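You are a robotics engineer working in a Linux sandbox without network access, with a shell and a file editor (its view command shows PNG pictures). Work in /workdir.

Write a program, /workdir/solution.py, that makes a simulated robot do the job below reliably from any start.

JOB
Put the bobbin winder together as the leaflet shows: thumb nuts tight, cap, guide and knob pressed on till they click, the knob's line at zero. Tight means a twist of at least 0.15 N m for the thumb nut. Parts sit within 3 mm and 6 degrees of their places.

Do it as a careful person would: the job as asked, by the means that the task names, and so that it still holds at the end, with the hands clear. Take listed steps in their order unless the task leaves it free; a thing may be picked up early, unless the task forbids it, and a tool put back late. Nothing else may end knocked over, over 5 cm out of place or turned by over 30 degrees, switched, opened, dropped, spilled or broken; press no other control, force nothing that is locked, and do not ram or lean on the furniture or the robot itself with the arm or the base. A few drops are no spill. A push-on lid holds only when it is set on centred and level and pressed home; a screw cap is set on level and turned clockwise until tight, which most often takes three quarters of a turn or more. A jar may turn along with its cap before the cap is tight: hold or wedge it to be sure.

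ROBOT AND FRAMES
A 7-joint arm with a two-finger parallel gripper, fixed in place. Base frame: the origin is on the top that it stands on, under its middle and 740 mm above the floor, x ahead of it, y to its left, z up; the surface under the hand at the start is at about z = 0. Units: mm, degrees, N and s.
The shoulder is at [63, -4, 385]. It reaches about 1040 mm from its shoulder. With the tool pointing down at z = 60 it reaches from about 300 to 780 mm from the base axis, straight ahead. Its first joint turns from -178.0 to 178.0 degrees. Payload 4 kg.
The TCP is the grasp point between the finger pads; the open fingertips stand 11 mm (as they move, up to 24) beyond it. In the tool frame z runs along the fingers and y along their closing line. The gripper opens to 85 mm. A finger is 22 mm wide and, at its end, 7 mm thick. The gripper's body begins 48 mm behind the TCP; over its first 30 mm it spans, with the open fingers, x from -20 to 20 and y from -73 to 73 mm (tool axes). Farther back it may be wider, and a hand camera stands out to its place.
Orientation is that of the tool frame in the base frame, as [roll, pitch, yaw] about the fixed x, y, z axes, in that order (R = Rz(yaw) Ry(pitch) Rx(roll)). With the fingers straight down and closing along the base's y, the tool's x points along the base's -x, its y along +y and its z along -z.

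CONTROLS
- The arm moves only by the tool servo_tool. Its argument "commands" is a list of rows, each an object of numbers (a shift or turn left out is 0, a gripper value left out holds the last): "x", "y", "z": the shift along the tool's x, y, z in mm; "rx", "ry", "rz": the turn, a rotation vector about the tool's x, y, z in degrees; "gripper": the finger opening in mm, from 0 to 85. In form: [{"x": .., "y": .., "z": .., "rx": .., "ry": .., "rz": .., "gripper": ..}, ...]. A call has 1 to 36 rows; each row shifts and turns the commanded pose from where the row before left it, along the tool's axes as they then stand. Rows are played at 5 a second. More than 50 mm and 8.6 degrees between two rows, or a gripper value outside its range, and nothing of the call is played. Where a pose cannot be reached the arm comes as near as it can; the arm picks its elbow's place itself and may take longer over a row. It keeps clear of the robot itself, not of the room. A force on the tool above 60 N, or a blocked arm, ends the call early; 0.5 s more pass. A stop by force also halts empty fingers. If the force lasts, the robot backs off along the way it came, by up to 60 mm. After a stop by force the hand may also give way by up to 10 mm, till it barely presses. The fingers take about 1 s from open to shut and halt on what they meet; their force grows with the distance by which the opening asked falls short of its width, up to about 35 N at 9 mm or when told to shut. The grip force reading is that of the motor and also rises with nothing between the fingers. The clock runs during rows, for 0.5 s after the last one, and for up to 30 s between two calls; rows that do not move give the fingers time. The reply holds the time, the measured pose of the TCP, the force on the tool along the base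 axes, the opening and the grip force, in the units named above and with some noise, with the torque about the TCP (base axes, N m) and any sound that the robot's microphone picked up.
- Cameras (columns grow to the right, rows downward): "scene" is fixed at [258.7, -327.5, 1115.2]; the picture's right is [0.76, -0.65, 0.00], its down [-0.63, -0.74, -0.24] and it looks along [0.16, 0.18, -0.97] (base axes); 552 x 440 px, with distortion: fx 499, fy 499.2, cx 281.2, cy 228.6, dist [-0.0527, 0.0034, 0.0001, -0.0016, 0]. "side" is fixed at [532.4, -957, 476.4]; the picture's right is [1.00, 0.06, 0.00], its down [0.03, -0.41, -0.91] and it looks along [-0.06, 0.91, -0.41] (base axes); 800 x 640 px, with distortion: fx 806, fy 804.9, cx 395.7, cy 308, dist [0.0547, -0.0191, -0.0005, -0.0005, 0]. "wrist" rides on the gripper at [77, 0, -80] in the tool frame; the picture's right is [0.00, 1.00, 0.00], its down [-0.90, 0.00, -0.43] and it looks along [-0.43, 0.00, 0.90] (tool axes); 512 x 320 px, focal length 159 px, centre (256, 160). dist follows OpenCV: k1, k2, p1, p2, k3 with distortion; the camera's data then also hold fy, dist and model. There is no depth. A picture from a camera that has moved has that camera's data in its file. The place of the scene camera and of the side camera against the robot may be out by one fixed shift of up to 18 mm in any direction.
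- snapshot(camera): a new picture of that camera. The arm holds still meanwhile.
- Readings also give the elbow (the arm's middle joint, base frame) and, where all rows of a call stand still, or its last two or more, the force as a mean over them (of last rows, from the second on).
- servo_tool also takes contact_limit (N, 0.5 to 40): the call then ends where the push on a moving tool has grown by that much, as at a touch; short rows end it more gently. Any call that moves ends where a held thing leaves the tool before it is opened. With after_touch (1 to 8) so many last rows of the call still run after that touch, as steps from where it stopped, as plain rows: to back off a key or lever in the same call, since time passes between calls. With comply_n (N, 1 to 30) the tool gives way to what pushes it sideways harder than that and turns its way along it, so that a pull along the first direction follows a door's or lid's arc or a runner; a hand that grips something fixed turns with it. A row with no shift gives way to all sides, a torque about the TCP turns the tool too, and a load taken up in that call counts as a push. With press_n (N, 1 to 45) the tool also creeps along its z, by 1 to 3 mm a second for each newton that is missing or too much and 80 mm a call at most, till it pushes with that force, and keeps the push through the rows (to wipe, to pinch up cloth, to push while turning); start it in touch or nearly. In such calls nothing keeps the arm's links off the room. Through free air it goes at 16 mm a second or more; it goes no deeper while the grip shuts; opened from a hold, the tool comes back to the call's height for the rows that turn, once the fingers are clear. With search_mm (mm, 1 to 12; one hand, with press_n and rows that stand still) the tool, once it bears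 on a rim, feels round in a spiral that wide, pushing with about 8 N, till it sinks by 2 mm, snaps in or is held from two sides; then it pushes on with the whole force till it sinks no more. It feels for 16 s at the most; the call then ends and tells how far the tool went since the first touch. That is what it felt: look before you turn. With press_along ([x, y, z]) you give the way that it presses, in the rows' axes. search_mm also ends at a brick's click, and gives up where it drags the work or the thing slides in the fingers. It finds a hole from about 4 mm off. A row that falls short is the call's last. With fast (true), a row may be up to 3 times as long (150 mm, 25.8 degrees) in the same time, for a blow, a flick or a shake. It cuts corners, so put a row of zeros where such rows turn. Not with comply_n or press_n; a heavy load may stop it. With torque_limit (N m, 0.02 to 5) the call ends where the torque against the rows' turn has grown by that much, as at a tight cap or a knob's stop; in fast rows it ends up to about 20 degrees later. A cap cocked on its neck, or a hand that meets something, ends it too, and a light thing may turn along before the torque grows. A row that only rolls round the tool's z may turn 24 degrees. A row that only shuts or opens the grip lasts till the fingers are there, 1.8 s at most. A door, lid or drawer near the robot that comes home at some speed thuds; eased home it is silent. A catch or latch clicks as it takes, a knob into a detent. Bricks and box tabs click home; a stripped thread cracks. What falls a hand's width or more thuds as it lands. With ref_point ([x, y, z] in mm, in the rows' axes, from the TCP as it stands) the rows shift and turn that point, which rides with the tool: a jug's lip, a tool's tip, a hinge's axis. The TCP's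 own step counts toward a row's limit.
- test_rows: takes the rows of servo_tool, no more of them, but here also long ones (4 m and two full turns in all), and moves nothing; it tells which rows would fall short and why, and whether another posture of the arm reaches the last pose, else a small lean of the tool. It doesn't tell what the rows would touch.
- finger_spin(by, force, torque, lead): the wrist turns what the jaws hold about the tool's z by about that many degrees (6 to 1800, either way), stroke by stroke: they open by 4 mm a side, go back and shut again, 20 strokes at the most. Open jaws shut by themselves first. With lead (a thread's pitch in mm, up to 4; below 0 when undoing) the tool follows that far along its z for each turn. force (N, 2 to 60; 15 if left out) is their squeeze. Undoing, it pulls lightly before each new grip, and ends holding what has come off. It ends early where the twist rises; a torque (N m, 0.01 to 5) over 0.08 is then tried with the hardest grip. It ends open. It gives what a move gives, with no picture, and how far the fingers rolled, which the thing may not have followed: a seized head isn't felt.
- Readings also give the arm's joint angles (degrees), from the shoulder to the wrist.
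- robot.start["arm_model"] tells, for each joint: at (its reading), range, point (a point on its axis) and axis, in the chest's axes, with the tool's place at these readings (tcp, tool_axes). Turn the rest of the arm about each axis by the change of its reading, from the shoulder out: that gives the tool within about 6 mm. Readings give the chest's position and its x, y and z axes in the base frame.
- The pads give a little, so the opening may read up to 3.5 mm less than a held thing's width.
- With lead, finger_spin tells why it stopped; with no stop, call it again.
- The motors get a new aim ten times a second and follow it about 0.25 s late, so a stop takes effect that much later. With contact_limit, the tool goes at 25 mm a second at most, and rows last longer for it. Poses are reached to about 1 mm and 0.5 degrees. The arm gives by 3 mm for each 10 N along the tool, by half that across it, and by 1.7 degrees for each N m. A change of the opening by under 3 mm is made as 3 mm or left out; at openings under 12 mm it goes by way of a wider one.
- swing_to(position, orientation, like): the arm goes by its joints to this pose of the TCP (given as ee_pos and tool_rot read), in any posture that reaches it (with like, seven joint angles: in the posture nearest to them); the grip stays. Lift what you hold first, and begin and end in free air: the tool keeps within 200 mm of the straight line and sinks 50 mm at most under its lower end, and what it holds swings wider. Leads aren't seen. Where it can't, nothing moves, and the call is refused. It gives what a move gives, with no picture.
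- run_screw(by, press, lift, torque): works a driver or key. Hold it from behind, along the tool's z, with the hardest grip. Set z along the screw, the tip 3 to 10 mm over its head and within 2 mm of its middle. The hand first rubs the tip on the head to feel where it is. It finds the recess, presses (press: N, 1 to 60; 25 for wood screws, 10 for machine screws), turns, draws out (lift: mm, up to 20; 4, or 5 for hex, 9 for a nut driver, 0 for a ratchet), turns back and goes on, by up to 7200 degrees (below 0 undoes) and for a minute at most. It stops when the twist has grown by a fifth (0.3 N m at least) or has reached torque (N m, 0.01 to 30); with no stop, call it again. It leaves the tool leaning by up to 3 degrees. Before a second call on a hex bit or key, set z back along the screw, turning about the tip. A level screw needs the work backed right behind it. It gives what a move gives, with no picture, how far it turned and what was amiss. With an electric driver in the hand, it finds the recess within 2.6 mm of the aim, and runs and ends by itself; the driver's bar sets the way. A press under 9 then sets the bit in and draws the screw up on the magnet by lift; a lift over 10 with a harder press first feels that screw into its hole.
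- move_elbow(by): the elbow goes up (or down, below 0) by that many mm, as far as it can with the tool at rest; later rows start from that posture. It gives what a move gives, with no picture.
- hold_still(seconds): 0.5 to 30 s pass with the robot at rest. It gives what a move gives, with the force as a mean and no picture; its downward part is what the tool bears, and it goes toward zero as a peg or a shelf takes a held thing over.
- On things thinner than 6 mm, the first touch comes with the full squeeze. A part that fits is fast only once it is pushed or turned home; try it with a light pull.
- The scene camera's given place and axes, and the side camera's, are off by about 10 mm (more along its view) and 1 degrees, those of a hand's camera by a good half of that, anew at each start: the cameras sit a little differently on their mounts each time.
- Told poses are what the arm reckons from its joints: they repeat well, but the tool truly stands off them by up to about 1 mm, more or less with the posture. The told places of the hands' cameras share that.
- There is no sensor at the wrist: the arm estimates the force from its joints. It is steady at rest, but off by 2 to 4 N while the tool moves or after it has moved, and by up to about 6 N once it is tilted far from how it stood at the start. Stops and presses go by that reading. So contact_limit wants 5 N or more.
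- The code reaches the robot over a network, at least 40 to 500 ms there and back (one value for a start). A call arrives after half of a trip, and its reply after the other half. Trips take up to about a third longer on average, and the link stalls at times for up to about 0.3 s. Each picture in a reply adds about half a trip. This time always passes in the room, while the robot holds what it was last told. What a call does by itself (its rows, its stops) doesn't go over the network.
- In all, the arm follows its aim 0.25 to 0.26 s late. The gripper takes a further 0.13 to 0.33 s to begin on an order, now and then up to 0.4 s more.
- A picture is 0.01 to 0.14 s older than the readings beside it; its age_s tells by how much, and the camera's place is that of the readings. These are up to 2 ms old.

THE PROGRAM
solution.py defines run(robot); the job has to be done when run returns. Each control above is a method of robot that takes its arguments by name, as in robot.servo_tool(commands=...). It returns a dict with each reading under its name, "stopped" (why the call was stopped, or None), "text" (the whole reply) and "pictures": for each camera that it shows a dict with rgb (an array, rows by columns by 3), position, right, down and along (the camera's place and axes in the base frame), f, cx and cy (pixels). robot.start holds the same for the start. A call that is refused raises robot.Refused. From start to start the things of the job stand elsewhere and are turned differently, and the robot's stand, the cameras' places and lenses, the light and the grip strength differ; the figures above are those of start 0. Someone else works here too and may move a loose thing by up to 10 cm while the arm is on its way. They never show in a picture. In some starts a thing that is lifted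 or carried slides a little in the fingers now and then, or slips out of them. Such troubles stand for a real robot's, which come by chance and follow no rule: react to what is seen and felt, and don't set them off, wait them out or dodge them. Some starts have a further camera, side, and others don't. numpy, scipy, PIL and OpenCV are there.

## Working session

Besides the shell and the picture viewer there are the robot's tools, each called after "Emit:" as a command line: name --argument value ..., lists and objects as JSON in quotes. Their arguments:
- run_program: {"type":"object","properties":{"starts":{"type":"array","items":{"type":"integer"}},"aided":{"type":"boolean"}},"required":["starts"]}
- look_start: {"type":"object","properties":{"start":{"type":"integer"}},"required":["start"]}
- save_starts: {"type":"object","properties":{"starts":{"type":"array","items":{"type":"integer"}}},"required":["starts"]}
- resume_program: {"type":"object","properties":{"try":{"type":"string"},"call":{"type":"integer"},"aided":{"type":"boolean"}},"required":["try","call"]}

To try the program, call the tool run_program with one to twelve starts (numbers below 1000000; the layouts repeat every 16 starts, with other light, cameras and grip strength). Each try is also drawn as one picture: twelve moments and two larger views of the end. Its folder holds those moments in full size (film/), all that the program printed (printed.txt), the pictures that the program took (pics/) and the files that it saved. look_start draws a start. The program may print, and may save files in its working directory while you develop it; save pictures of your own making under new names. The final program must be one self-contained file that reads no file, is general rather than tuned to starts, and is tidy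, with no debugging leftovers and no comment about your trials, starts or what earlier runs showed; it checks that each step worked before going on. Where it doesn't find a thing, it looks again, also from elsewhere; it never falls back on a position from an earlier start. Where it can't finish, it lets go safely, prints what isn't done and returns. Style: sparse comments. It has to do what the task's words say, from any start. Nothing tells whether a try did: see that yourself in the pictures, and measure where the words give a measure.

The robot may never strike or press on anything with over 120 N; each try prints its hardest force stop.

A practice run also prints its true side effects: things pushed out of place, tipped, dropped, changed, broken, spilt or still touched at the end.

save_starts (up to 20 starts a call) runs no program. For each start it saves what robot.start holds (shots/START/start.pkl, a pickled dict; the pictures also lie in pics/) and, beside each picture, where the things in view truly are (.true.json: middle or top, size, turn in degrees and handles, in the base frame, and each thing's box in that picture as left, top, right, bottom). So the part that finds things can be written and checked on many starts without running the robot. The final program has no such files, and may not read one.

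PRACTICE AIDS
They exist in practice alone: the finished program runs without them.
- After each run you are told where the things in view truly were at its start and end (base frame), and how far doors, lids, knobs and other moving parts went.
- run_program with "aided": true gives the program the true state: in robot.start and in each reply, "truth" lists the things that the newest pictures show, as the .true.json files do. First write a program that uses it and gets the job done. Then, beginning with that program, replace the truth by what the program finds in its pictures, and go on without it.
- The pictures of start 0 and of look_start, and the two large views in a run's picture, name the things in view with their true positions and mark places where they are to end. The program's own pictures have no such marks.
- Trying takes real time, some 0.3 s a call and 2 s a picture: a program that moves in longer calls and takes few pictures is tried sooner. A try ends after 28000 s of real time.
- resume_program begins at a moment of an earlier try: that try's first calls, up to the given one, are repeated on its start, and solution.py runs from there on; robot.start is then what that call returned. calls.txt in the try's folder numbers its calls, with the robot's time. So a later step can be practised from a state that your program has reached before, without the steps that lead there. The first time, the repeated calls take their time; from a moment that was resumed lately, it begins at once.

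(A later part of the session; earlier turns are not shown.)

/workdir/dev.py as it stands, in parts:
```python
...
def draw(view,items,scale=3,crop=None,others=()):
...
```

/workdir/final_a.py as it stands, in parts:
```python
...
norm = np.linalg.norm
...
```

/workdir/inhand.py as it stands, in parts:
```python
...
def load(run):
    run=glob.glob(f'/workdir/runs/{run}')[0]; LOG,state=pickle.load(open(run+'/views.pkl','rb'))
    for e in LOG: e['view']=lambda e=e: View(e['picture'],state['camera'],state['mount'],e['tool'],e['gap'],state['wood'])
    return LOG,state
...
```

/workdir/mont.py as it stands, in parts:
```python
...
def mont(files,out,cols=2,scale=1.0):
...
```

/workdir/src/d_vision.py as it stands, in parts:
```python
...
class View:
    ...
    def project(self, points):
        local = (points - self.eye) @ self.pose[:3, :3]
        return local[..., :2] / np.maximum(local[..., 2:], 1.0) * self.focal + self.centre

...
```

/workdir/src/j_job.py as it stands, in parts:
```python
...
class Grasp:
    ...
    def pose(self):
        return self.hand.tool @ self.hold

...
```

```bash
cd /workdir; cat inhand.py; cat dev.py | head -60; cat tail_dev.py; cat src/j_job.py
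```

```text
from dev import *
import sys
def load(run):
    run=glob.glob(f'/workdir/runs/{run}')[0]; LOG,state=pickle.load(open(run+'/views.pkl','rb'))
    for e in LOG: e['view']=lambda e=e: View(e['picture'],state['camera'],state['mount'],e['tool'],e['gap'],state['wood'])
    return LOG,state
if __name__=='__main__':
    LOG,state=load(sys.argv[1]); rows=[]
    for step in map(int,sys.argv[2].split(',')):
        idx=[i for i,e in enumerate(LOG) if e['step']==step and e['hold'] is not None][:3]; kind=STEPS[step].kind
        hold=LOG[idx[0]]['hold']; ims=[]
        v=LOG[idx[0]-1]['view'](); c=apply(v.tool@hold,kind.centre)-4*v.tool[:3,2]*-1
        ims.append(draw(v,[],5,(c,28)))
        for k,i in enumerate(idx):
            v=LOG[i]['view'](); c=apply(v.tool@hold,kind.centre)
            if k==0: ims.append(draw(v,[],5,(c,28)))
            ims.append(draw(v,[(kind.shape,v.tool@hold)],5,(c,28)))
        rows+=ims+[ims[0]*0]*(5-len(ims))
    mont(rows,'v/show.png',5)
import glob,pickle
import numpy as np, cv2
np.set_printoptions(precision=2,suppress=True,linewidth=200)
def source(): return '\n\n'.join(open(f).read() for f in sorted(glob.glob('/workdir/src/*.py')))
exec(compile(source(),'lib','exec'))
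from mont import mont
def draw(view,items,scale=3,crop=None,others=()):
    im=cv2.resize(view.rgb[...,::-1].astype(np.uint8),None,fx=scale,fy=scale,interpolation=cv2.INTER_CUBIC)
    for shape,pose in items:
        o=Outline(view,shape,pose,others,1.5)
        if not len(o.points): continue
        t,w=o.find(pose,1); m=abs(o.misses(pose,t))
        for u,ww,mm in zip((o.pixels(pose)+.5)*scale-.5,w,m):
            cv2.circle(im,(int(u[0]*16),int(u[1]*16)),12,(0,255,0) if ww>0 and mm<.6 else (0,0,255),-1,cv2.LINE_AA,4)
    if crop is not None:
        u=view.project(np.array(crop[0],float)); h=crop[1]
        im=cv2.getRectSubPix(im,(2*h*scale,2*h*scale),tuple(float(a) for a in (np.round(u)*scale)))
    return im
def fit_dims(make,p0,data,sig=None,reaches=(3,2,1.5,1,1,1),verbose=True):
    """make(params, k)-> (shape,pose) for data item k=(view,others)"""
    names=list(p0); x=np.array([p0[n] for n in names],float); x0=x.copy()
    for reach in reaches:
        A=[];B=[];Wt=[]
        for k,(v,oth) in enumerate(data):
            sh,pose=make(dict(zip(names,x)),k); o=Outline(v,sh,pose,oth,1.5)
            if len(o.points)<4: continue
            t,w=o.find(pose,reach); r=o.misses(pose,t); eye=apply(inv(pose),v.eye)
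            def segs(s): return [(p.low,p.high) for p in s.pieces],s.marks
            # express each point by its nearest model segment
            def allsegs(s):
                a=[];b=[]
                for p in s.pieces:
                    a+=[p.high,p.low,p.low]; b+=[np.roll(p.high,-1,0),p.high,np.roll(p.low,-1,0)]
                for m in s.marks: a.append(m); b.append(np.roll(m,-1,0))
                return np.vstack(a),np.vstack(b)
            a,b=allsegs(sh); d=b-a; s=np.clip(((o.points[:,None]-a)*d).sum(-1)/np.maximum((d*d).sum(-1),1e-9),0,1)
            i=norm(a+s[...,None]*d-o.points[:,None],axis=-1).argmin(1); s=s[np.arange(len(i)),i][:,None]
            J=[]
            for j in range(len(x)):
                y=x.copy(); y[j]+=.05; s2,p2=make(dict(zip(names,y)),k); a,b=allsegs(s2)
                J.append((((v.project(apply(p2,a[i]*(1-s)+b[i]*s))-t)*o.normals).sum(1)-r)/.05)
            A.append(np.array(J).T);B.append(r);Wt.append(w)
        A=np.vstack(A);B=np.concatenate(B);Wt=np.concatenate(Wt); dx=np.zeros(len(x))
        for _ in range(5):
            w=Wt/(1+((B+A@dx)/(.3*reach))**2); H=A.T@(w[:,None]*A)+np.eye(len(x))*.05
            dx=-np.linalg.solve(H,A.T@(w*B)+.05*(x-x0))
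        x+=dx
    sd=np.sqrt(np.diag(inv(H)))*.3
    if verbose: print(' '.join(f'{n}={a:.2f}({s:.2f})' for n,a,s in zip(names,x,sd)),'| q %.2f med %.2f'%(np.mean((Wt>0)&(abs(B)<.6)),np.median(abs(B[Wt>0]))))
    return dict(zip(names,x))


import pickle,os,glob,time,traceback
np.set_printoptions(precision=2,suppress=True,linewidth=200)
AIM_ERROR=0.0; RESUME_T=None
DROP_P=0.0; DROP_KINDS=None; SKIP=True; DICE=np.random.default_rng(); DROPPED=set()
def maybe_drop(hand,joints):
    if not hand.holding or not JOB: return
    n=len(STEPS)-len(JOB[0].bench.steps); kind=STEPS[n].kind
    if n in DROPPED or DROP_KINDS and kind.name not in DROP_KINDS or DICE.random()>DROP_P: return
    DROPPED.add(n); q=hand.joints+(joints-hand.joints)*DICE.uniform(0.02,0.8); hand.swing(q)
    way=hand.arm.forward(joints[None])[0][0][:3,3]-hand.tool[:3,3]; way=way/norm(way)*min(12,norm(way)/5)
    rows=rows_through([shifted(hand.tool,way*i) for i in range(5)]); rows[0]['gripper']=float(min(85,hand.gap+8))
    print('   DROP',kind.name,'from',hand.holding.pose[:3,3].round()); hand.holding=None
    hand.call('servo_tool',commands=rows); raise Lost('dropped on purpose')
LOG=[]; JOB=[]; CALLS=open('trace.txt','w')
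def trace(hand,name,a):
    r=hand.reply; extra={k:v for k,v in a.items() if k not in('commands','position','orientation','like')}
    head=[l for l in r['text'].splitlines() if not l.startswith(('time:','ee_pos','tool_rot','contact_force','moment','finger_gap','gripper_force','joint angles','elbow','chest','joints allow','mean force','stopped'))]
    print(r['time'],name,len(a.get('commands',[])),extra,r['ee_pos'],'F',r['contact_force'],'M',r['moment'],'gap',r['finger_gap'],r['gripper_force'],str(r['stopped'])[:90],head,np.round(hand.joints).astype(int).tolist() if name=='swing_to' else '',file=CALLS,flush=True)
NAMES=dict(base='tension base',washer='felt washer',disc='tension disc',spring='tension spring',nut='thumb nut',collar='drive collar',bobbin='empty bobbin',lever='stop lever',pad='felt pad',holder='cone holder',cone='quilting thread cone',mast='square mast',bar='eyelet bar',cap='cap',guide='guide',knob='knob')
def truth_of(job,kind,pose):
    th=LOG[-1]['truth'] or []
    if isinstance(th,dict): th=th.get('things',[])
    c=apply(pose,kind.shape.middle); L=[t for t in th if NAMES[kind.name] in t['name'] and 'centre' in t and norm(np.subtract(t['centre'],c))<30]
    if not L: return ''
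    t=min(L,key=lambda t:norm(np.subtract(t['centre'],c)))
    return f"T{(job.hand.tool[:3,:3].T@np.subtract(t['centre'],c)).round(1)} tilt {t['tilt']}/{lean_of(pose):.0f}"
def keep(hand,reply):
    j=JOB[0]; picture=reply['pictures']['wrist']
    LOG.append(dict(truth=reply.get('truth'),taken=None if j.grasp is None else j.grasp.taken,picture=picture,tool=hand.tool,gap=hand.gap,time=hand.reply['time'],step=len(STEPS)-len(j.bench.steps),hold=None if j.grasp is None else j.grasp.hold))
def state_of(job):
    b=job.bench
    return dict(start=job.start0,time=job.hand.reply['time'],mount=job.hand.mount,camera=job.hand.camera,joints=job.hand.joints,tool=job.hand.tool,wood=job.hand.wood,home=job.scout.home,outline=b.outline,housing=b.housing,leaflet=b.leaflet,rack=b.rack,
      parts=[({k.name:v for k,v in p.options.items()},p.on,p.kind.name,b.fast) for p in b.parts],mounted=[(k.name,p) for k,p in b.mounted],done=len(STEPS)-len(b.steps))
def checkpoint(job):
    job.hand.wait(); s=state_of(job); pickle.dump(s,open(f"state_{s['time']:07.1f}.pkl",'wb'))
def restore(robot):
    t=RESUME_T or robot.start['time']; folder=open('/workdir/resume.txt').read().strip()
    f=min(glob.glob(f'/workdir/runs/{folder}/state_*.pkl'),key=lambda f:abs(float(f[-11:-4])-t)); s=pickle.load(open(f,'rb')); print('resume',f,t)
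    class R: start=s['start']
    job=Job(R); h,b=job.hand,job.bench; h.robot=robot; h.note(robot.start); h.aim=h.tool; h.mount=s['mount']; h.view.pose=h.view.told@h.mount; job.start0=s['start']
    fill(job,s); return job
def fill(job,s):
    b=job.bench; b.outline,b.housing,b.leaflet,b.rack=s['outline'],s['housing'],s['leaflet'],s['rack']
    for o,r,n,fast in s['parts']:
        p=Part({KINDS[k]:v for k,v in o.items()},r); p.kind=KINDS[n]; b.fast=b.fast or fast; b.parts.append(p)
    b.mounted=[(KINDS[k],p) for k,p in s['mounted']]; b.steps=STEPS[s['done']:]; b.surveyed=True
def run(robot):
    if robot.start['time']>0: job=restore(robot)
    else: job=Job(robot); job.start0=dict(robot.start)
    JOB.append(job); keep(job.hand,job.start0)
    import builtins; out=open('log.txt','w'); quiet=builtins.print
    def both(*a,**k):
        if 'file' in k: return quiet(*a,**k)
        quiet(*a,file=out,flush=True)
        if not str(a[0]).startswith('   ') and (not LOUD or 0): pass
    LOUD=False; globals()['print']=both
    while job.bench.steps:
        try: job.assemble()
        except Trouble as e:
            s=job.bench.steps[0]; print('END',e); quiet('END',s.kind.name,e)
            if not SKIP or not job.bench.surveyed: break
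            job.retire(); n=len(STEPS)-len(job.bench.steps)
            b=job.bench
            while b.steps and np.allclose(b.steps[0].seat[:2,3],s.seat[:2,3]):
                p=b.share_out()[0]; b.steps.pop(0)
                if p: b.parts.remove(p); b.mounted.append((p.kind,inv(b.housing)@p.pose))
        except Exception: print(traceback.format_exc()); quiet(traceback.format_exc()[-600:]); break
    job.retire()
    quiet('left',len(job.bench.steps),'cpu',round(time.process_time()))
    pickle.dump((LOG,state_of(job)),open('views.pkl','wb'))
DRAG_P=0.0; DRAGGED=set()
_reach=Job.reach_for
def reach_for(self,step):
    n=len(self.bench.steps); c=self.bench.candidates()
    if c and c[0].on=='nothing' and n in {len(STEPS)-d for d in DROPPED} and n not in DRAGGED and DICE.random()<DRAG_P:
        DRAGGED.add(n); part=c[0]; self.bench.settle(part,self.scout.close_views(part,3))
        if part in self.bench.parts: print('   DRAGTEST',part.kind.name,part.centre.round(),lean_of(part.pose).round()); self.draw_out(part)
    return _reach(self,step)
Job.reach_for=reach_for
# ---------------------------------------------------------------- the work

SQUASH = 8.0
TRIES = 30


class Grasp:
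    """A part between the fingers; hold is its pose in the tool's frame."""

    def __init__(self, hand, part, hold, width):
        self.hand, self.part, self.kind, self.width = hand, part, part.kind, width
        self.shape = part.kind.shape
        if part.kind.soft and width > 0.8 * part.kind.width:
            self.shape, hold = SQUEEZED_PAD, hold @ frame(yaw=heading(hold[1]) - 90)
        self.hold = self.taken = hold

    @property
    def pose(self):
        return self.hand.tool @ self.hold

    def has_gone(self, stopped):
        if self.kind.soft:
            return self.hand.reply['gripper_force'] < 0.6
        return 'left the tool' in str(stopped) or self.hand.gap < 0.5 * self.width

    def measure(self, view, others=()):
        """Finds how the part now sits: as it was taken, unless its outline is no longer there.

        One picture tells little about distance, so a part that has slid is sought along gravity.
        """
        kind, shape, tool = self.kind, self.shape, view.tool
        before = tool @ self.taken
        sight = apply(before, kind.centre) - view.eye
        across = np.cross(tool[:3, 1], sight) / norm(sight)
        down = np.cross(tool[:3, 1], np.cross(tool[:3, 1], UP))
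        slide = down / norm(down) if abs(down @ across) > 0.3 else across
        pivot = np.clip(apply(inv(self.taken), [0, 0, fingertip(self.width) - 4]), *kind.core_range)

        def fitted(pose, way, swing):
            axes = np.c_[way, tool[:3, 1], np.cross(way, tool[:3, 1])]
            pose = refine([view], shape, pose, (0.7, 0.5, 0.1, 0.2, swing, 0.3), axes=axes, pivot=pivot)[0]
            return pose, outer_agreement(view, shape, pose)

        pose, quality = fitted(before, across, 0.3)
        hinge = frame(apply(before, pivot), tool[:3, :3])
        shifts = np.arange(-12, 14.1, 0.7)[:, None] * slide
        swung = [best_shift([view], shape, hinge @ frame(rotation=turn([0, angle, 0])) @ inv(hinge) @ before, shifts)
                 for angle in range(-32, 33, 4)]
        fits = [fitted(guess, slide, 2) for guess, _ in sorted(swung, key=lambda guess: -guess[1])[:4]]
        fits.append(fitted(best_shift([view], shape, before, shifts)[0], slide, 0.3))
        slid, better = max(fits, key=lambda fit: fit[1] - 0.015 * min(apart(before, fit[0])[1], 10))
        off = lambda p: np.r_[(apply(p, pivot) - apply(before, pivot)) @ tool[:3, :3], turn_of(inv(tool) @ p @ inv(self.taken))[1]].round(1)  #DBG
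        print('   measure', round(quality, 2), off(pose), '|', round(better, 2), off(slid), 'SLID' * bool(quality < 0.5 and better > 0.6 and better > quality + 0.25), truth_of(JOB[0], kind, before))  #DBG
        if quality < 0.5 and better > 0.6 and better > quality + 0.25:
            pose, quality, self.taken = slid, better, inv(tool) @ slid
        if kind.lined:
            spin = frame(yaw=heading((inv(pose) @ by_its_line([view], pose, others))[:, 0]))
            pose, self.taken = pose @ spin, self.taken @ spin
        self.hold = inv(tool) @ pose
        if kind.soft and quality * colour_match(view, kind, pose) < 0.1:
            raise Lost('the part is no longer seen between the fingers')
        return quality


class Job:
    """Takes the parts one by one and fits them."""

    def __init__(self, robot):
        self.hand, self.bench = Hand(robot), Bench()
        self.scout = Scout(self.hand, self.bench)
        self.grasp, self.way_out, self.opening = None, [], 85.0

    def go(self, move):
        """Swings to where a move begins."""
        load = self.grasp and (self.grasp.kind.shape, self.grasp.hold)
        try:
            self.hand.travel(move.there[0][0], move.joints, self.scout.space(), load)
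        except NoWay:
            self.scout.dead_ends.append(move.tool)
            raise

    def withdraw(self):
        way, self.way_out = self.way_out, []
        if way:
            self.hand.glide(*between(self.hand.aim, way[0], 10, np.inf)[:2], *way)

    def plan(self, part, method, *arguments):
        plans = (method(Planner(self.scout, part, fine), *arguments) for fine in (False, True))
        return next(filter(None, plans), None)

    def reach_for(self, step):
        """Brings the open hand over a part for this step; returns the part and how to take it."""
        hand, bench = self.hand, self.bench
        for attempt in range(6):
            if not bench.candidates():
                raise Trouble('it is not where it was seen')
            plans = ((part, self.plan(part, Planner.pick, step)) for part in bench.candidates())
            part, pick = next((plan for plan in plans if plan[1]), (bench.candidates()[0], None))
            planned = part.pose
            if pick is None and attempt and part.on == 'nothing' and not part.stirred:
                self.draw_out(part)
            if part.on == 'pin' and (pick is None or part.stirred):
                part.stirred = True
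                break
            if pick is None or part.stirred:
                views = self.scout.close_views(part, 3)
                (bench.settle if part.on == 'nothing' else bench.review)(part, views)
                bench.scan(views)
< truncated lines 259-275 >
...self.hand, self.plan(part, Planner.drag)
        print('   drag', move and (move.back[0][1] - move.tool)[:3, 3].round(), move and move.tool[2, :3].round(2))  #DBG
        if move is None:
            return
        hand.grip(0)
        self.go(move)
        start, end, clear = move.back[0]
        self.way_out, self.opening, part.stirred = [move.there[0][0]], 0, True
        hand.glide(backed(start, 8), step=5, contact_limit=8)
        if apart(hand.tool, start)[0] < 10:
            hand.glide(start, step=1.5, contact_limit=6)
            hand.press_down(7, 0.6)
            rows = rows_through([start, *between(start, end, 3, 6)])
            hand.call('servo_tool', commands=rows, press_n=7, press_along=(-start[2, :3]).tolist())
            part.put(shifted(part.pose, 0.8 * (end - start)[:3, 3]), 'nothing')
            self.way_out = [shifted(hand.tool, 8 * UP), clear]
        self.withdraw()
        hand.grip(60)

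    def take(self, part, pick):
        hand, kind, planned = self.hand, part.kind, part.pose
        self.way_out, self.opening = [pick.there[0][0]], pick.opening
        part.misses, part.stirred = part.misses + 1, part.on == 'pin'
        self.scout.dead_ends.append(pick.tool)
        views = [hand.view]
        if hand.glide(backed(pick.tool, BACK_OFF - 10), backed(pick.tool, 4), step=5, contact_limit=8):
            raise Trouble('the fingers met something')
        views.append(hand.look())
        others, slack = self.bench.things(part), (2, 2, 0.6, 0, 0, 4 * (part.on != 'rack'))
        score, pose = refit(views, kind, planned, others, 4 if part.on == 'nothing' else 0, slack)
        near = refine(views[1:], kind.shape, pose, (0.3, 0.3, 0, 0, 0, 0), others)[1]
        print('   near', round(near, 2), (pose[:3, 3] - planned[:3, 3]).round(1), pose[2, 3].round(1), truth_of(self, kind, pose))  #DBG
        in_sight = outlines(views[1:], kind.shape, pose, others)
        if in_sight and near < 0.3 and (part.misses < 3 or Part(part.options).kind is not kind):
            part.stirred = part.on != 'rack'
            raise Trouble('the part has moved')
        if not kind.flips and part.on == 'nothing' and part.misses < 3:
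            part.stirred = refit(views, kind, kind.flipped(pose), others, 6, slack)[0] > score + 0.08
            if part.stirred:
                raise Trouble('the part lies the other way round')
        pick = pick.carried(pose @ inv(planned))
        hand.glide(pick.tool, step=1.5, contact_limit=8)
        # The fingers ride over a thin ring that lies flat, unless they are held down.
        if part.flat:
            hand.press_down(12, 1.6)
            hand.grip(pick.width - 5)
        hand.grip(pick.width - SQUASH if kind.soft else 0)
        if kind.soft:
            hand.calm_fingers()
        hold = inv(hand.tool) @ pick.pose
        if part.flat:
            hand.glide(shifted(hand.tool, 0.5 * max(hand.reply['contact_force'][2], 0) * UP), step=2)
        slack = hand.reply['gripper_force'] < 3 and not kind.soft
        if slack or not -3.8 - SQUASH * kind.soft < hand.gap - pick.width < 3:
            raise Trouble('the part is not between the fingers')
        part.misses, part.stirred = part.misses - 1, False
        part.put(pick.pose, 'hand')
        self.grasp = Grasp(hand, part, shifted(hold, [0, -apply(hold, kind.shape.middle)[1], 0]), pick.width)
        hand.holding, self.way_out = self.grasp, pick.back[0][1:]

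    def lift(self, socket):
        """Lifts the held part clear; socket is its pose in the rack, if it stands deep in that."""
        hand, grasp, start = self.hand, self.grasp, self.hand.tool
        if hand.glide(self.way_out[0], step=4, contact_limit=15):
            raise Trouble('the part does not come away')
        held = [(grasp.shape, grasp.pose)]
        if socket is not None and self.bench.rack_has_followed([hand.look()], grasp.pose @ inv(socket), held):
            hand.glide(start, step=2, contact_limit=8)
            self.let_go(socket, 'rack')
            raise Trouble('the rack came up with the part')
        self.withdraw()

    def let_go(self, pose, on):
        hand = self.hand
        self.grasp.part.put(pose, on)
        self.grasp, self.way_out = None, [backed(hand.tool, BACK_OFF)]
        hand.grip(self.opening)
        self.withdraw()

    def set_down(self, step, stance):
        hand, grasp = self.hand, self.grasp
        place = self.plan(grasp.part, Planner.staging, step, grasp.hold, grasp.width, stance)
        if place is None:
            raise Trouble('there is no place to set it down')
        self.go(place)
        grasp.measure(hand.look())
        self.opening = place.opening
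        hand.glide(shifted(place.pose, 8 * UP) @ inv(grasp.hold), step=5, contact_limit=8)
        hand.glide(shifted(place.pose, -2 * UP) @ inv(grasp.hold), step=1, contact_limit=6)
        grasp.part.stirred = stance[2, 2] < 0.7 or lean_of(grasp.part.pose) > 10
        self.let_go(grasp.kind.resting(place.pose[:3, :3], apply(grasp.pose, grasp.kind.centre) * [1, 1, 0]), 'nothing')

    def sight(self, step):
        """Measures the held part and its seat in one picture; returns the pose of the seat."""
        view, grasp, bench = self.hand.look(), self.grasp, self.bench
        grasp.measure(view, bench.fixtures())
        held = [(grasp.kind.shape, grasp.pose)]
        bench.track_housing([view], held)
        return bench.housing @ step.seat

    def hover(self, step):
        """Brings the held part over its pin; returns the move that fits it."""
        grasp = self.grasp
        for _ in range(4):
            hold, housing = grasp.hold, self.bench.housing
            place = self.plan(grasp.part, Planner.fitting, step, hold, grasp.width)
            if place is None:
                break
            try:
                self.go(place)
            except NoWay:
                continue
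            self.sight(step)
            changes = np.array([apart(hold, grasp.hold), apart(housing, self.bench.housing)])
            if (changes < [4, 5]).all():
                return place
        raise Trouble('the part cannot be fitted as it is held')

    def height(self):
        """How high the foot of the held part is over that of the housing."""
        return self.grasp.pose[2, 3] - self.bench.housing[2, 3]

    def in_line(self, step, pose, height):
        """The pose on the step's pin, at this height, that is turned most like the given one."""
        seat, period = self.bench.housing @ step.seat, step.kind.period
        yaw = heading((inv(seat) @ pose)[:, 0])
        return seat @ frame((height - step.height) * UP, yaw=round(yaw / period) * period if period else yaw)

    def lower(self, height, step, force):
        return self.hand.glide(shifted(self.hand.aim, (height - self.height()) * UP), step=step, contact_limit=force)

    def thread(self, step):
        """Gets the held part on to its pin, or into its socket; returns how low the fingers may take it."""
        hand, grasp, kind = self.hand, self.grasp, step.kind
        place = self.hover(step)
        lowest = step.height + (inv(self.bench.housing @ step.seat) @ place.pose)[2, 3]
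        self.opening = place.opening

        def at(height):
            return self.in_line(step, place.pose, height) @ frame(yaw=twist) @ inv(grasp.hold)

        for twist in np.array([0, 2.5, -2.5, 0, 5, -5]) * kind.square:
            hand.glide(at(step.entry + 9), step=5, contact_limit=8)
            self.sight(step)
            self.way_out = [at(step.entry + HOVER)]
            err = turn([0, 0, np.random.rand() * 360]) @ [AIM_ERROR, 0, 0]; at0 = at; at = lambda h: shifted(at0(h), err)  #DBG
            hand.glide(at(step.entry + 6), at(step.entry + 3), step=3, contact_limit=8)
            hand.glide(at(step.threaded - 1.5), step=1.5, contact_limit=6)
            at = at0  #DBG
            print('   enter', twist, 'BLOCKED' * bool(hand.reply['stopped']), round(self.height() - step.entry, 1), 'off', (inv(self.bench.housing @ step.seat) @ grasp.pose)[:2, 3].round(1), 'F', hand.reply['contact_force'])  #DBG
            if kind.soft and self.height() < step.entry - 1.5:
                return lowest
            if self.height() > max(step.threaded, step.entry - 5) and not kind.soft:
                hand.press_down(8, 1, search_mm=4)
                print('   felt', round(self.height() - step.entry, 1), 'off', (inv(self.bench.housing @ step.seat) @ grasp.pose)[:2, 3].round(1), hand.reply['stopped'], hand.reply['text'].splitlines()[-2:])  #DBG
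            if self.height() < step.threaded + 0.5:
                return lowest
            hand.glide(shifted(hand.tool, (step.entry + 9 - self.height()) * UP), step=4)
        raise Trouble('the part does not go on')

    def seat(self, step, lowest):
        """Takes a threaded part down as far as it goes freely."""
        if step.kind.soft:
            # Squeezed felt binds on the pin; eased, it slides down by itself.
            self.hand.grip(self.grasp.width - SQUASH + 3.2)
            self.lower(max(self.height() - 8, lowest), 2, 8)
            return False
        if self.height() > lowest + 4:
            self.lower(lowest + 3, 4, 10)
        if self.height() > lowest + 5:
            self.hand.press_down(10, 1, search_mm=2)
        if self.height() > lowest:
            self.lower(lowest - 1, 1, 6)
        quality = self.grasp.measure(self.hand.look())
        off = (inv(self.bench.housing @ step.seat) @ self.grasp.pose)[:3, 3]
        print('   down', round(self.height(), 1), 'want', round(lowest, 1), off.round(1), round(quality, 2))  #DBG
        return step.height - 2.5 < self.height() < lowest + 2.5 and norm(off[:2]) < 3 and quality > 0.35

    def press_home(self):
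        """Presses the held part on till it clicks; returns whether it has."""
        hand = self.hand
        for force in (20, 30, 40):
            if not hand.clicked and not self.bench.fast:
                hand.press_down(force, 3)
                print('   press', force, hand.clicked, self.grasp.pose[2, 3].round(1))  #DBG
        hand.glide(shifted(hand.tool, 0.08 * max(hand.reply['contact_force'][2], 0) * UP), step=1)
        return hand.clicked or self.bench.fast

    def tighten(self):
        """Spins the held nut down; returns whether it has taken the twist."""
        hand = self.hand
        hand.holding = None
        for _ in range(6):
            stopped = hand.call('finger_spin', by=900, force=15, torque=0.25, lead=1.0)
            print('   spun', stopped, hand.tool[:3, 3], [l for l in hand.reply['text'].splitlines() if 'rolled' in l])  #DBG
            if stopped:
                return 'torque asked' in stopped
        return False

    def advance(self, step):
        """Takes the part for this step and brings it one stage on."""
        hand, bench = self.hand, self.bench
        part, pick = self.reach_for(step)
        on_pin, hand.clicked, lowest = part.on == 'pin', False, step.height
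        socket = part.pose if part.on == 'rack' and part.kind.square else None
        self.take(part, pick)
        bench.retakes += on_pin
        if not on_pin:
            bench.fast = False
            self.lift(socket)
            self.grasp.measure(hand.look())
            self.scout.dead_ends.pop()
            if pick.stance is not None:
                return self.set_down(step, pick.stance)
            lowest = self.thread(step)
        elif step.fit != 'screw':
            self.sight(step)
            aligned = self.in_line(step, self.grasp.pose, self.height())
            hand.glide(aligned @ inv(self.grasp.hold), step=1, contact_limit=12)
        if step.fit == 'loose':
            bench.fast = self.seat(step, lowest)
            if not (bench.fast or on_pin or step.kind.soft) and self.height() > step.entry - 5.5:
                raise Trouble('the part has stayed at the tip of its pin')
        elif step.fit == 'click':
            bench.fast = self.press_home()
        elif on_pin:
            bench.fast = self.tighten()
        else:
            self.lower(step.entry - 8, 1, 6)
        self.let_go(part.pose if step.fit == 'screw' and on_pin else self.grasp.pose, 'pin')
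        part.stirred, views = True, [hand.look()]
        bench.track_housing(views)
        bench.inspect(part, views, glance=True)

    def recover(self, trouble):
        """Gets the hand empty and into free air."""
        hand, bench, grasp = self.hand, self.bench, self.grasp
        if isinstance(trouble, Lost):
            bench.parts.remove(grasp.part)
            self.grasp, below = None, grasp.pose[:3, 3] * [1, 1, 0]
            self.withdraw()
            hand.grip(60)
            hand.wait(2)
            bench.scan([hand.look()])
            self.scout.search(below)
        elif grasp:
            self.withdraw()
            self.set_down(bench.steps[0], np.eye(3) if grasp.pose[2, 2] > 0.7 else grasp.pose[:3, :3])
            grasp.part.stirred = True
        else:
            hand.grip(self.opening)
            self.withdraw()

    def do_next(self):
        bench, trouble, searches = self.bench, None, 0
        for _ in range(TRIES):
            part = next(iter(bench.candidates()), None)
            checkpoint(self) if trouble is None else None  #DBG
            try:
                if trouble:
                    trouble = self.recover(trouble)
                elif part and part.on == 'pin' and part.stirred:
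                    bench.inspect(part, self.scout.close_views(part, 3))
                elif part:
                    self.advance(bench.steps[0])
                elif (searches := searches + 1) < 6:
                    self.scout.search()
            except Trouble as error:
                print('   TROUBLE', self.hand.reply['time'], error)  #DBG
                trouble = error
            if not trouble and bench.tick_off():
                return
        raise trouble or Trouble('it does not go home' if bench.candidates() else 'it was not found')

    def assemble(self):
        if not self.bench.surveyed:
            self.scout.survey()
            self.scout.search()
            self.bench.surveyed = True
        while self.bench.steps:
            self.do_next()

    def retire(self):
        """Puts down what may still be held and takes the hand clear."""
        hand = self.hand
        hand.holding = None
        if self.grasp:
            hand.glide(shifted(hand.tool, -self.grasp.pose[2, 3] * UP), step=5, contact_limit=6)
            self.let_go(self.grasp.pose, 'nothing')
        hand.grip(self.opening)
        self.withdraw()
        hand.glide(shifted(hand.tool, 60 * UP), step=10, contact_limit=10)


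def run(robot):
    job = Job(robot)
    try:
        job.assemble()
    except Exception as trouble:  # Whatever went wrong, the hand is to end empty and clear.
        print(f'Stopped: {trouble}.')
    job.retire()
    left = [step.kind.name for step in job.bench.steps]
    print(f'Not done: {", ".join(left)}.' if left else 'The bobbin winder is assembled.')
```

```bash
cd /workdir; cat src/c_models.py
```

```text
# ---------------------------------------------------------------- the winder and its surroundings

DECK, BLOCK, RACK_TOP = 54.0, 63.2, 12.5
STUD, SPINDLE, PIVOT = (7.9, -36.0), (93.9, -38.0), (100.0, 36.0)
GUIDE_PIN, KNOB_PIN, CONE_PIN, SOCKET = (37.9, 32.0), (-72.1, -38.0), (-92.1, 32.0), (-27.1, 32.0)


def pin(at, radius, foot, top):
    return lathe((radius, foot), (radius, top - 0.6 * radius), (0.55 * radius, top), at=at)


def square(half, z, at=(0, 0)):
    return rectangle(at[0] - half, at[0] + half, at[1] - half, at[1] + half, z)


def post(half, z0, z1, at=(0, 0), edges='all'):
    return [Piece(square(half, z0, at), square(half, z1, at), False, edges)]


def ring(radius, height, bore, edges='all'):
    return Shape(lathe((radius, 0), (radius, height), edges=edges), [circle(bore, height)])


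def turned(*profile, bore, under=()):
    return Shape(lathe(*profile), [circle(bore, profile[-1][1])] + [circle(radius, 0) for radius in under])


HOUSING = Shape(
    box(-129.5, 129.5, -69.5, 69.5, 0, 51.8, 'top outline') + box(-127, 127, -67, 67, 50, 53.8, 'none')
    + post(11.85, DECK, 77.1, SOCKET) + box(90.4, 109.6, 4.5, 47.5, DECK, BLOCK)
    + pin(CONE_PIN, 3.85, DECK, 116.1) + pin(STUD, 2.7, DECK, 104) + pin(SPINDLE, 2.7, DECK, 84.3)
    + pin(PIVOT, 2.7, BLOCK, 86.1) + pin((100, 12), 1.4, BLOCK, 69.6)
    + [piece for at in (GUIDE_PIN, KNOB_PIN)
       for piece in pin(at, 2.7, DECK, 65.6) + lathe((6.3, DECK), (6.3, 55.1), at=at)],
    [square(6.2, 77.1, SOCKET)], spacing=5)

PEGS = {'disc': (170, 50), 'washer': (230, 110)}
RACK = Shape(box(-24.5, 254.5, -32, 32, 0, RACK_TOP) + post(13, RACK_TOP, 35.5)
             + [p for x in (50, 110, 170, 230) for p in lathe((5, RACK_TOP), (5, 23.5), at=(x, 0), edges='none')],
             [square(8.4, 35.5)], spacing=6)
FULL_RACK = Shape(RACK.pieces + [piece for name, radius in (('disc', 14.45), ('washer', 12.25)) for x in PEGS[name]
                                 for piece in lathe((radius, 24), (radius, 27), at=(x, 0))])

LEAFLET_SLOPE = 150 / 265
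LEAFLET = Shape([Piece(rectangle(-210.5, 210.5, 3, 5, 4), rectangle(-210.5, 210.5, 150, 152, 265), False, 'outline'),
                 Piece(rectangle(-211, 211, 4, 192, 0), rectangle(-211, 211, 151, 154, 264), False, 'none')],
                spacing=12)
STAND = Shape(box(-90, 122, -130, 216, 67, 101) + lathe((111, 0), (111, 67))
              + lathe((55, 102), (55, 440), at=(60, 0)) + lathe((45, 102), (45, 800), at=(-50, 175)), spacing=8)


class Kind:
    """A sort of part, standing on z = 0 of its frame.

    period: the turn about z that leaves it the same, 0 if any does. square: it has flat sides to be
    taken by. tips: how far above its foot the fingertips go. flips: it is the same upside down.
    blind: its hole is open at the foot only. lined: a line on its top shows its turn.
    """

    def __init__(self, name, colour, shape, width, period=0, square=False, tips=1.5, flips=False, soft=False):
        self.name, self.colour, self.shape, self.width = name, colour, shape, width
        self.period, self.square, self.tips, self.flips, self.soft = period, square, tips, flips, soft
        self.height = shape.corners[:, 2].max()
        self.blind, self.lined = name in ('cap', 'guide', 'knob'), name == 'knob'
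        core = max(shape.pieces, key=lambda piece: np.ptp(np.vstack([piece.low, piece.high]), axis=0).prod())
        self.centre = core.middle
        self.core = np.vstack([core.middle + (np.vstack([core.low, core.high]) - core.middle) * s for s in (0.5, 0.75)])
        self.core_range = self.core.min(0), self.core.max(0)
        self.body = np.vstack([core.low, core.high]) if name == 'bar' else shape.corners
        self.usual = 'lying' if name in ('guide', 'mast') else 'upright'
        self.stances = {'upright': np.eye(3)}
        if not flips:
            self.stances['inverted'] = turn([180, 0, 0])
        if self.height > 0.15 * width:
            self.stances['lying'] = min((turn([angle, 0, 0]) for angle in np.arange(80, 100.1, 0.5)),
                                        key=lambda rotation: self.resting(rotation)[2, 3] + (rotation @ self.centre)[2])

    def resting(self, rotation, at=(0, 0, 0)):
        """The pose, so turned, with its centre over a point and its lowest corner level with it."""
        offset = np.r_[(rotation @ self.centre)[:2], (self.shape.corners @ rotation[2]).min()]
        return frame(np.asarray(at) - offset, rotation)

    def flipped(self, pose):
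        return pose @ frame(self.height * UP, turn([180, 0, 0]))


SQUEEZED_PAD = Shape([Piece(circle(26, 0) * [1, 0.88, 1], circle(26, 9) * [1, 0.88, 1], True, 'all')],
                     [circle(4.7, 9) * [1, 0.88, 1]])
PLAIN = ('black', 'grey', 'white')
NOSE = np.array([[37.2, -7.3, 0], [51.5, -2.8, 0], [51.5, 2.8, 0], [37.2, 7.3, 0]])
WIRE = [piece for s in (1, -1) for piece in box(*sorted((11 * s, 59 * s)), -1.5, 1.5, 21.5, 24.5, 'outline')
        + lathe((7.5, 21.5), (7.5, 24.5), at=(66 * s, 0))]
KINDS = {kind.name: kind for kind in (
    Kind('base', 'green', ring(16.3, 9.9, 3.6), 33, flips=True),
    Kind('washer', 'red', ring(12.25, 2.7, 3.8, 'outline'), 24.5, tips=-4.5, flips=True),
    Kind('disc', 'grey', ring(14.45, 2.9, 3.9, 'outline'), 30, tips=-4.5, flips=True),
    Kind('spring', 'black', turned((10, 0), (10, 2), (9, 2), (9, 13.8), (10, 13.8), (10, 15.8), bore=3.7), 20,
         flips=True),
    Kind('nut', 'yellow', turned((7.1, 0), (7.1, 4.5), (11, 4.5), (12.2, 5.6), (12.2, 12.7), (11, 13.8),
                                 bore=3, under=(3.9, 6.8)), 24.5, tips=3),
    Kind('collar', 'black', ring(14.2, 9.4, 3.5), 29, flips=True),
    Kind('bobbin', 'grey', turned((12.7, 0), (12.7, 0.8), (5, 0.8), (5, 10.1), (12.7, 10.1), (12.7, 10.9), bore=3.1),
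         25, tips=0.5, flips=True),
    Kind('cap', 'blue', turned((7.85, 0), (7.85, 12.4), (5.55, 16.1), bore=5.5, under=(3.9, 7.5)), 16),
    Kind('lever', 'red', Shape(box(-10.8, 37.2, -7.85, 7.85, 0, 9.8)
                               + [Piece(NOSE + 2.3 * UP, NOSE + 7.7 * UP, False, 'all')],
                               [circle(3.3, 9.8), circle(2.3, 9.8, (24, 0))]), 16, 360, True, flips=True),
    Kind('guide', 'white', Shape(lathe((7.3, 0), (7.3, 14.6), (5.1, 18.4), (7.3, 22.1), (7.3, 25.4), (5, 27.2)),
                                 [circle(2.7, 0)]), 15, tips=2),
    Kind('knob', 'black', Shape(lathe((14.25, 0), (14.25, 16), (13.3, 17.6)),
                                [rectangle(0.5, 13, -1.3, 1.3, 17.9), circle(3.9, 0), circle(13.9, 0)]), 28.5, 360),
    Kind('pad', 'grey', ring(26.7, 8.5, 4.6), 53.5, tips=2.5, flips=True, soft=True),
    Kind('holder', 'yellow', turned((13.25, 0), (10.8, 41.5), bore=4.2, under=(4.8,)), 24, tips=18),
    Kind('cone', 'purple', turned((26.3, 0), (26.3, 7.5), (23.9, 7.5), (19.7, 81.7), (14.3, 88.6), (11.2, 88.6),
                                  (10.75, 100), bore=8), 43, tips=50),
    Kind('mast', 'grey', Shape(post(5.9, 0, 150)), 12, 90, True, tips=105, flips=True),
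    Kind('bar', 'green', Shape(post(10.85, 0, 26.6) + WIRE, [square(7, 0)]), 22, 180, True, tips=7))}


class Step:
    """Where a part goes in the housing's frame.

    entry: the top of the pin or socket that takes it. key: the top of a second pin that sets its turn.
    """

    def __init__(self, name, at, seat, entry, fit='loose', yaw=0.0, key=None):
        self.kind, self.entry, self.fit = KINDS[name], entry, fit
        self.seat, self.height = frame([*at, seat], yaw=yaw), seat
        self.threaded = entry - 4.5 if key is None else key - 3


STEPS = [Step('base', STUD, 54, 104), Step('washer', STUD, 64, 104), Step('disc', STUD, 67, 104),
         Step('disc', STUD, 70, 104), Step('washer', STUD, 73, 104), Step('spring', STUD, 76, 104),
         Step('nut', STUD, 92, 104, 'screw'),
         Step('collar', SPINDLE, 54, 84.3), Step('bobbin', SPINDLE, 64, 84.3), Step('cap', SPINDLE, 75, 84.3, 'click'),
         Step('lever', PIVOT, 63.8, 86.1, yaw=-90, key=69.6), Step('nut', PIVOT, 73.8, 86.1, 'screw'),
         Step('guide', GUIDE_PIN, 55, 65.6, 'click'), Step('knob', KNOB_PIN, 55, 65.6, 'click', yaw=180),
         Step('pad', CONE_PIN, 54, 116.1), Step('holder', CONE_PIN, 63, 116.1), Step('cone', CONE_PIN, 63, 116.1),
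         Step('mast', SOCKET, 54, 77.1), Step('bar', SOCKET, 186, 204)]
```

```bash
cd /workdir; cat > t60.py <<'E'
from inhand import *
LOG,state=load('052_start189')
c=np.array([403,-186,7.])
ims=[];
print(state['parts'])
s=pickle.load(open('runs/052_start189/state_00357.0.pkl','rb'))
for o,on,n,f in s['parts']:
    print(n,on,{k:round(float(v[0]),2) for k,v in o.items()},o[n][1][:3,3].round())
cand=[]
for i,e in enumerate(LOG):
    v=e['view']()
    u=v.project(c)
    if 20<u[0]<490 and 20<u[1]<300 and (v.pose[:3,2]@(c-v.eye))>0 and norm(v.eye-c)<420: cand.append((i,e['time'],norm(v.eye-c),v))
print([(i,t,round(d)) for i,t,d,v in cand])
for i,t,d,v in cand[:24]:
    im=draw(v,[],5,(c,22)); cv2.putText(im,f'{t:.0f} {d:.0f}',(3,14),0,.5,(0,0,255),1); ims.append(im)
mont(ims,'v/show.png',6)
E
OMP_NUM_THREADS=1 timeout 500 python t60.py 2>&1 | cut -c1-600 | tail -30; cat src/d_vision.py | head -120
```

```text
       [   0.  ,    0.  ,    0.  ,    1.  ]])), 'guide': (np.float64(0.43056264184647874), array([[  -1.  ,    0.  ,   -0.04,  406.6 ],
       [  -0.04,   -0.  ,    1.  , -194.28],
       [   0.  ,    1.  ,    0.  ,    7.28],
       [   0.  ,    0.  ,    0.  ,    1.  ]])), 'knob': (np.float64(0.37104660929415945), array([[  -0.69,    0.72,    0.  ,  405.88],
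       [  -0.72,   -0.69,    0.  , -182.34],
       [   0.  ,    0.  ,    1.  ,    0.02],
       [   0.  ,    0.  ,    0.  ,    1.  ]])), 'pad': (np.float64(0.18391663266683025), array([[   0.75,   -0.  ,    0.66,  395.81],
       [   0.66,    0.  ,   -0.75, -179.79],
       [   0.  ,    1.  ,    0.  ,   26.71],
       [   0.  ,    0.  ,    0.  ,    1.  ]]))}, 'nothing', 'bobbin', False)]
disc rack {'disc': 0.8} [377. -25.  24.]
disc rack {'disc': 0.8} [375.  95.  24.]
washer rack {'washer': 0.8} [377. -85.  24.]
washer rack {'washer': 0.8} [376.  35.  24.]
mast rack {'mast': 0.8} [375. 145.  13.]
lever nothing {'lever': 0.83} [ 241. -556.   -0.]
bar nothing {'base': 0.34, 'bar': 0.6} [ 431. -527.   -1.]
nut nothing {'nut': 0.75, 'holder': 0.24} [ 329. -727.   -0.]
collar nothing {'spring': 0.21, 'collar': 0.59, 'knob': 0.34} [ 322. -256.    0.]
cone nothing {'cone': 0.85} [457. 162.   0.]
holder nothing {'nut': 0.21, 'holder': 0.71} [267. 208.  -0.]
knob nothing {'spring': 0.26, 'collar': 0.31, 'bobbin': 0.34, 'guide': 0.16, 'knob': 0.62} [148.  23.  -0.]
cap nothing {'cap': 0.94} [ 125. -679.    0.]
pad nothing {'knob': 0.1, 'pad': 0.77} [ 249. -246.    0.]
bobbin nothing {'collar': 0.43, 'bobbin': 0.58, 'guide': 0.18, 'knob': 0.29} [ 144. -580.    0.]
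spring nothing {'spring': 0.65, 'collar': 0.35, 'bobbin': 0.27, 'knob': 0.35} [  80. -317.    0.]
guide nothing {'spring': 0.27, 'collar': 0.42, 'bobbin': 0.24, 'guide': 0.68, 'knob': 0.27, 'pad': 0.11} [ 188. -748.    7.]
base nothing {'base': 0.87, 'bar': 0.3} [562. -41.  -0.]
bobbin nothing {'spring': 0.39, 'collar': 0.44, 'bobbin': 0.55, 'guide': 0.43, 'knob': 0.37, 'pad': 0.18} [ 403. -187.   -0.]
[(8, 51.3, 419), (19, 128.0, 267), (23, 168.0, 393), (26, 198.4, 303), (27, 204.5, 420), (28, 213.1, 265), (31, 231.7, 336), (32, 235.9, 395), (41, 301.4, 420), (42, 336.1, 330), (43, 339.3, 354), (44, 345.5, 358), (45, 362.0, 325), (46, 366.9, 288), (47, 373.0, 328), (52, 403.4, 206), (53, 408.1, 150), (54, 414.8, 216), (59, 442.7, 254), (60, 447.6, 210), (61, 453.9, 261), (69, 505.9, 259), (70, 509.8, 304), (71, 515.0, 311), (75, 537.9, 274), (83, 612.8, 351), (84, 620.6, 351), (88, 655.7, 410), (93, 711.3, 330), (94, 714.4, 355), (95, 720.5, 359), (96, 736.5, 131), (97, 740.1, 218), (98, 74
# ---------------------------------------------------------------- pictures

def camera_pose(picture):
    axes = np.stack([picture['right'], picture['down'], picture['along']], 1)
    return frame(picture['position'], Rotation.from_matrix(axes).as_matrix())


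def sample(image, pixels, border=cv2.BORDER_REPLICATE):
    flat = pixels.reshape(-1, 2).astype(np.float32)
    width = 1024
    grid = np.resize(flat, (len(flat) // width + 1, width, 2))
    values = cv2.remap(image, grid, None, cv2.INTER_LINEAR, borderMode=border)
    return values.reshape(-1, *image.shape[2:])[:len(flat)].reshape(pixels.shape[:-1] + image.shape[2:])


def tint_of(rgb):
    """Red and blue against green, which light and shade leave nearly alone."""
    logs = np.log(cv2.GaussianBlur(np.asarray(rgb)[..., :3].astype(np.float32), (0, 0), 0.8) + 8)
    return np.stack([logs[..., 0] - logs[..., 1], logs[..., 2] - logs[..., 1]], -1)


class View:
    """A picture from the hand's camera; tints are taken against that of the bench."""

    def __init__(self, picture, camera, mount, tool, gap, wood):
        self.told = tool @ camera
        self.pose = self.told @ mount
        self.tool, self.gap = tool, gap
        self.focal, self.centre = picture['f'], np.array([picture['cx'], picture['cy']]) - 0.5
        self.rgb = np.asarray(picture['rgb'])[..., :3].astype(np.float32)
        self.size = np.array(self.rgb.shape[1::-1])
        self.smooth = cv2.GaussianBlur(self.rgb, (0, 0), 0.5)
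        self.tint, self.light = tint_of(self.rgb) - np.float32(wood), self.smooth.mean(-1)
        deeper, across = self.tint @ np.float32([0.45, -0.89]), self.tint @ np.float32([0.89, 0.45])
        self.wood = np.hypot(np.where(deeper > 0, deeper / 0.19, deeper / 0.11), across / 0.095) < 1
        self.colours = {}
        self.hand = Shape([piece for bounds in hand_boxes(gap)[:10] for piece in box(*bounds)])
        self.covered = cv2.dilate(self.mask([(self.hand, tool)]), np.ones((5, 5))) > 0

    def mask(self, things):
        image = np.zeros(self.light.shape, np.uint8)
        for shape, pose in things:
            for piece in shape.pieces:
                corners = self.project(apply(pose, np.vstack([piece.low, piece.high])))
                cv2.fillConvexPoly(image, cv2.convexHull((corners * 8).round().astype(np.int32)), 1, shift=3)
        return image

    def coloured(self, name):
        if not self.colours:
            red, blue, wood = self.tint[..., 0], self.tint[..., 1], self.wood.astype(np.float32)
            usual = np.median(self.light[self.wood]) if self.wood.any() else self.light.mean()
            near, weight = (cv2.blur(image, (41, 41)) for image in (self.light * wood, wood))
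            light = self.light * (weight + 0.01) / (near + 0.01 * usual)
            plain = (blue > 0.13) & (blue < 0.45) & (red > -0.3) & (red < 0.1)
            green = self.smooth[..., 1]
            self.colours = {'red': (red > 0.27) & (blue > -0.12), 'green': (red < -0.27) & (blue < 0.33),
                            'blue': (blue > 0.45) & (red < -0.12), 'purple': (blue > 0.42) & (red > -0.08),
                            'yellow': (blue < -0.27) | ((light > 1.3) & (blue < 0.1) & ~self.wood),
                            'black': plain & (light < 0.62), 'grey': plain & (light > 0.45),
                            'white': plain & (light > 0.85), 'plain': plain,
                            'glare': green > max(0.91 * green.max(), 190)}
        return self.colours[name]

    def share(self, mask, points):
        return sample(mask.astype(np.float32), self.project(points)).mean()

    def moved(self, tool):
        """The same camera with the hand elsewhere, to tell what it would show."""
        view = copy.copy(self)
        view.pose, view.tool = tool @ inv(self.tool) @ self.pose, tool
        return view

    def cutout(self):
        """The same view with no edges but those of the bare bench."""
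        view = copy.copy(self)
        view.smooth = cv2.GaussianBlur(self.wood.astype(np.float32), (0, 0), 1)[..., None] * np.float32([60, 60])
        return view

    @property
    def eye(self):
        return self.pose[:3, 3]

    def project(self, points):
        local = (points - self.eye) @ self.pose[:3, :3]
        return local[..., :2] / np.maximum(local[..., 2:], 1.0) * self.focal + self.centre

    def on_level(self, pixels, z):
        """Where the rays through these pixels meet the level z."""
        flat = (np.asarray(pixels, float) - self.centre) / self.focal
        rays = np.concatenate([flat, np.ones_like(flat[..., :1])], -1) @ self.pose[:3, :3].T
        return self.eye + rays * (z - self.eye[2]) / np.minimum(rays[..., 2:], -1e-3)

    def grain(self, point):
        """The size of a pixel at this point."""
        return max((point - self.eye) @ self.pose[:3, 2], 1.0) / self.focal

    def shows(self, points, others=(), border=3, shrink=-1.5):
        pixels = self.project(points)
        seen = ((pixels > border) & (pixels < self.size - 1 - border)).all(-1)
        columns, rows = pixels[seen].round().astype(int).T
        hand = [(self.hand, self.tool)] if self.covered[rows, columns].any() else []
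        for shape, pose in [*hand, *others]:
            back, index = inv(pose), np.nonzero(seen)[0]
            if len(index):
                seen[index] = ~shape.hides(apply(back, self.eye), apply(back, points[index]), shrink)
        return seen


class Outline:
    """The visible edges of a shape in one view."""

    def __init__(self, view, shape, pose, others=(), step=1.5):
        self.view = view
        eye = apply(inv(pose), view.eye)
        points, tangents, outer = shape.contour(eye, step * view.grain(apply(pose, shape.middle)))
        clear = ~shape.hides(eye, points, 0.12)
        points, tangents, outer = points[clear], tangents[clear], outer[clear]
        seen = view.shows(apply(pose, points), others)
        self.share = seen.mean() if len(seen) else 0.0
        self.points, self.outer = points[seen], outer[seen]
```

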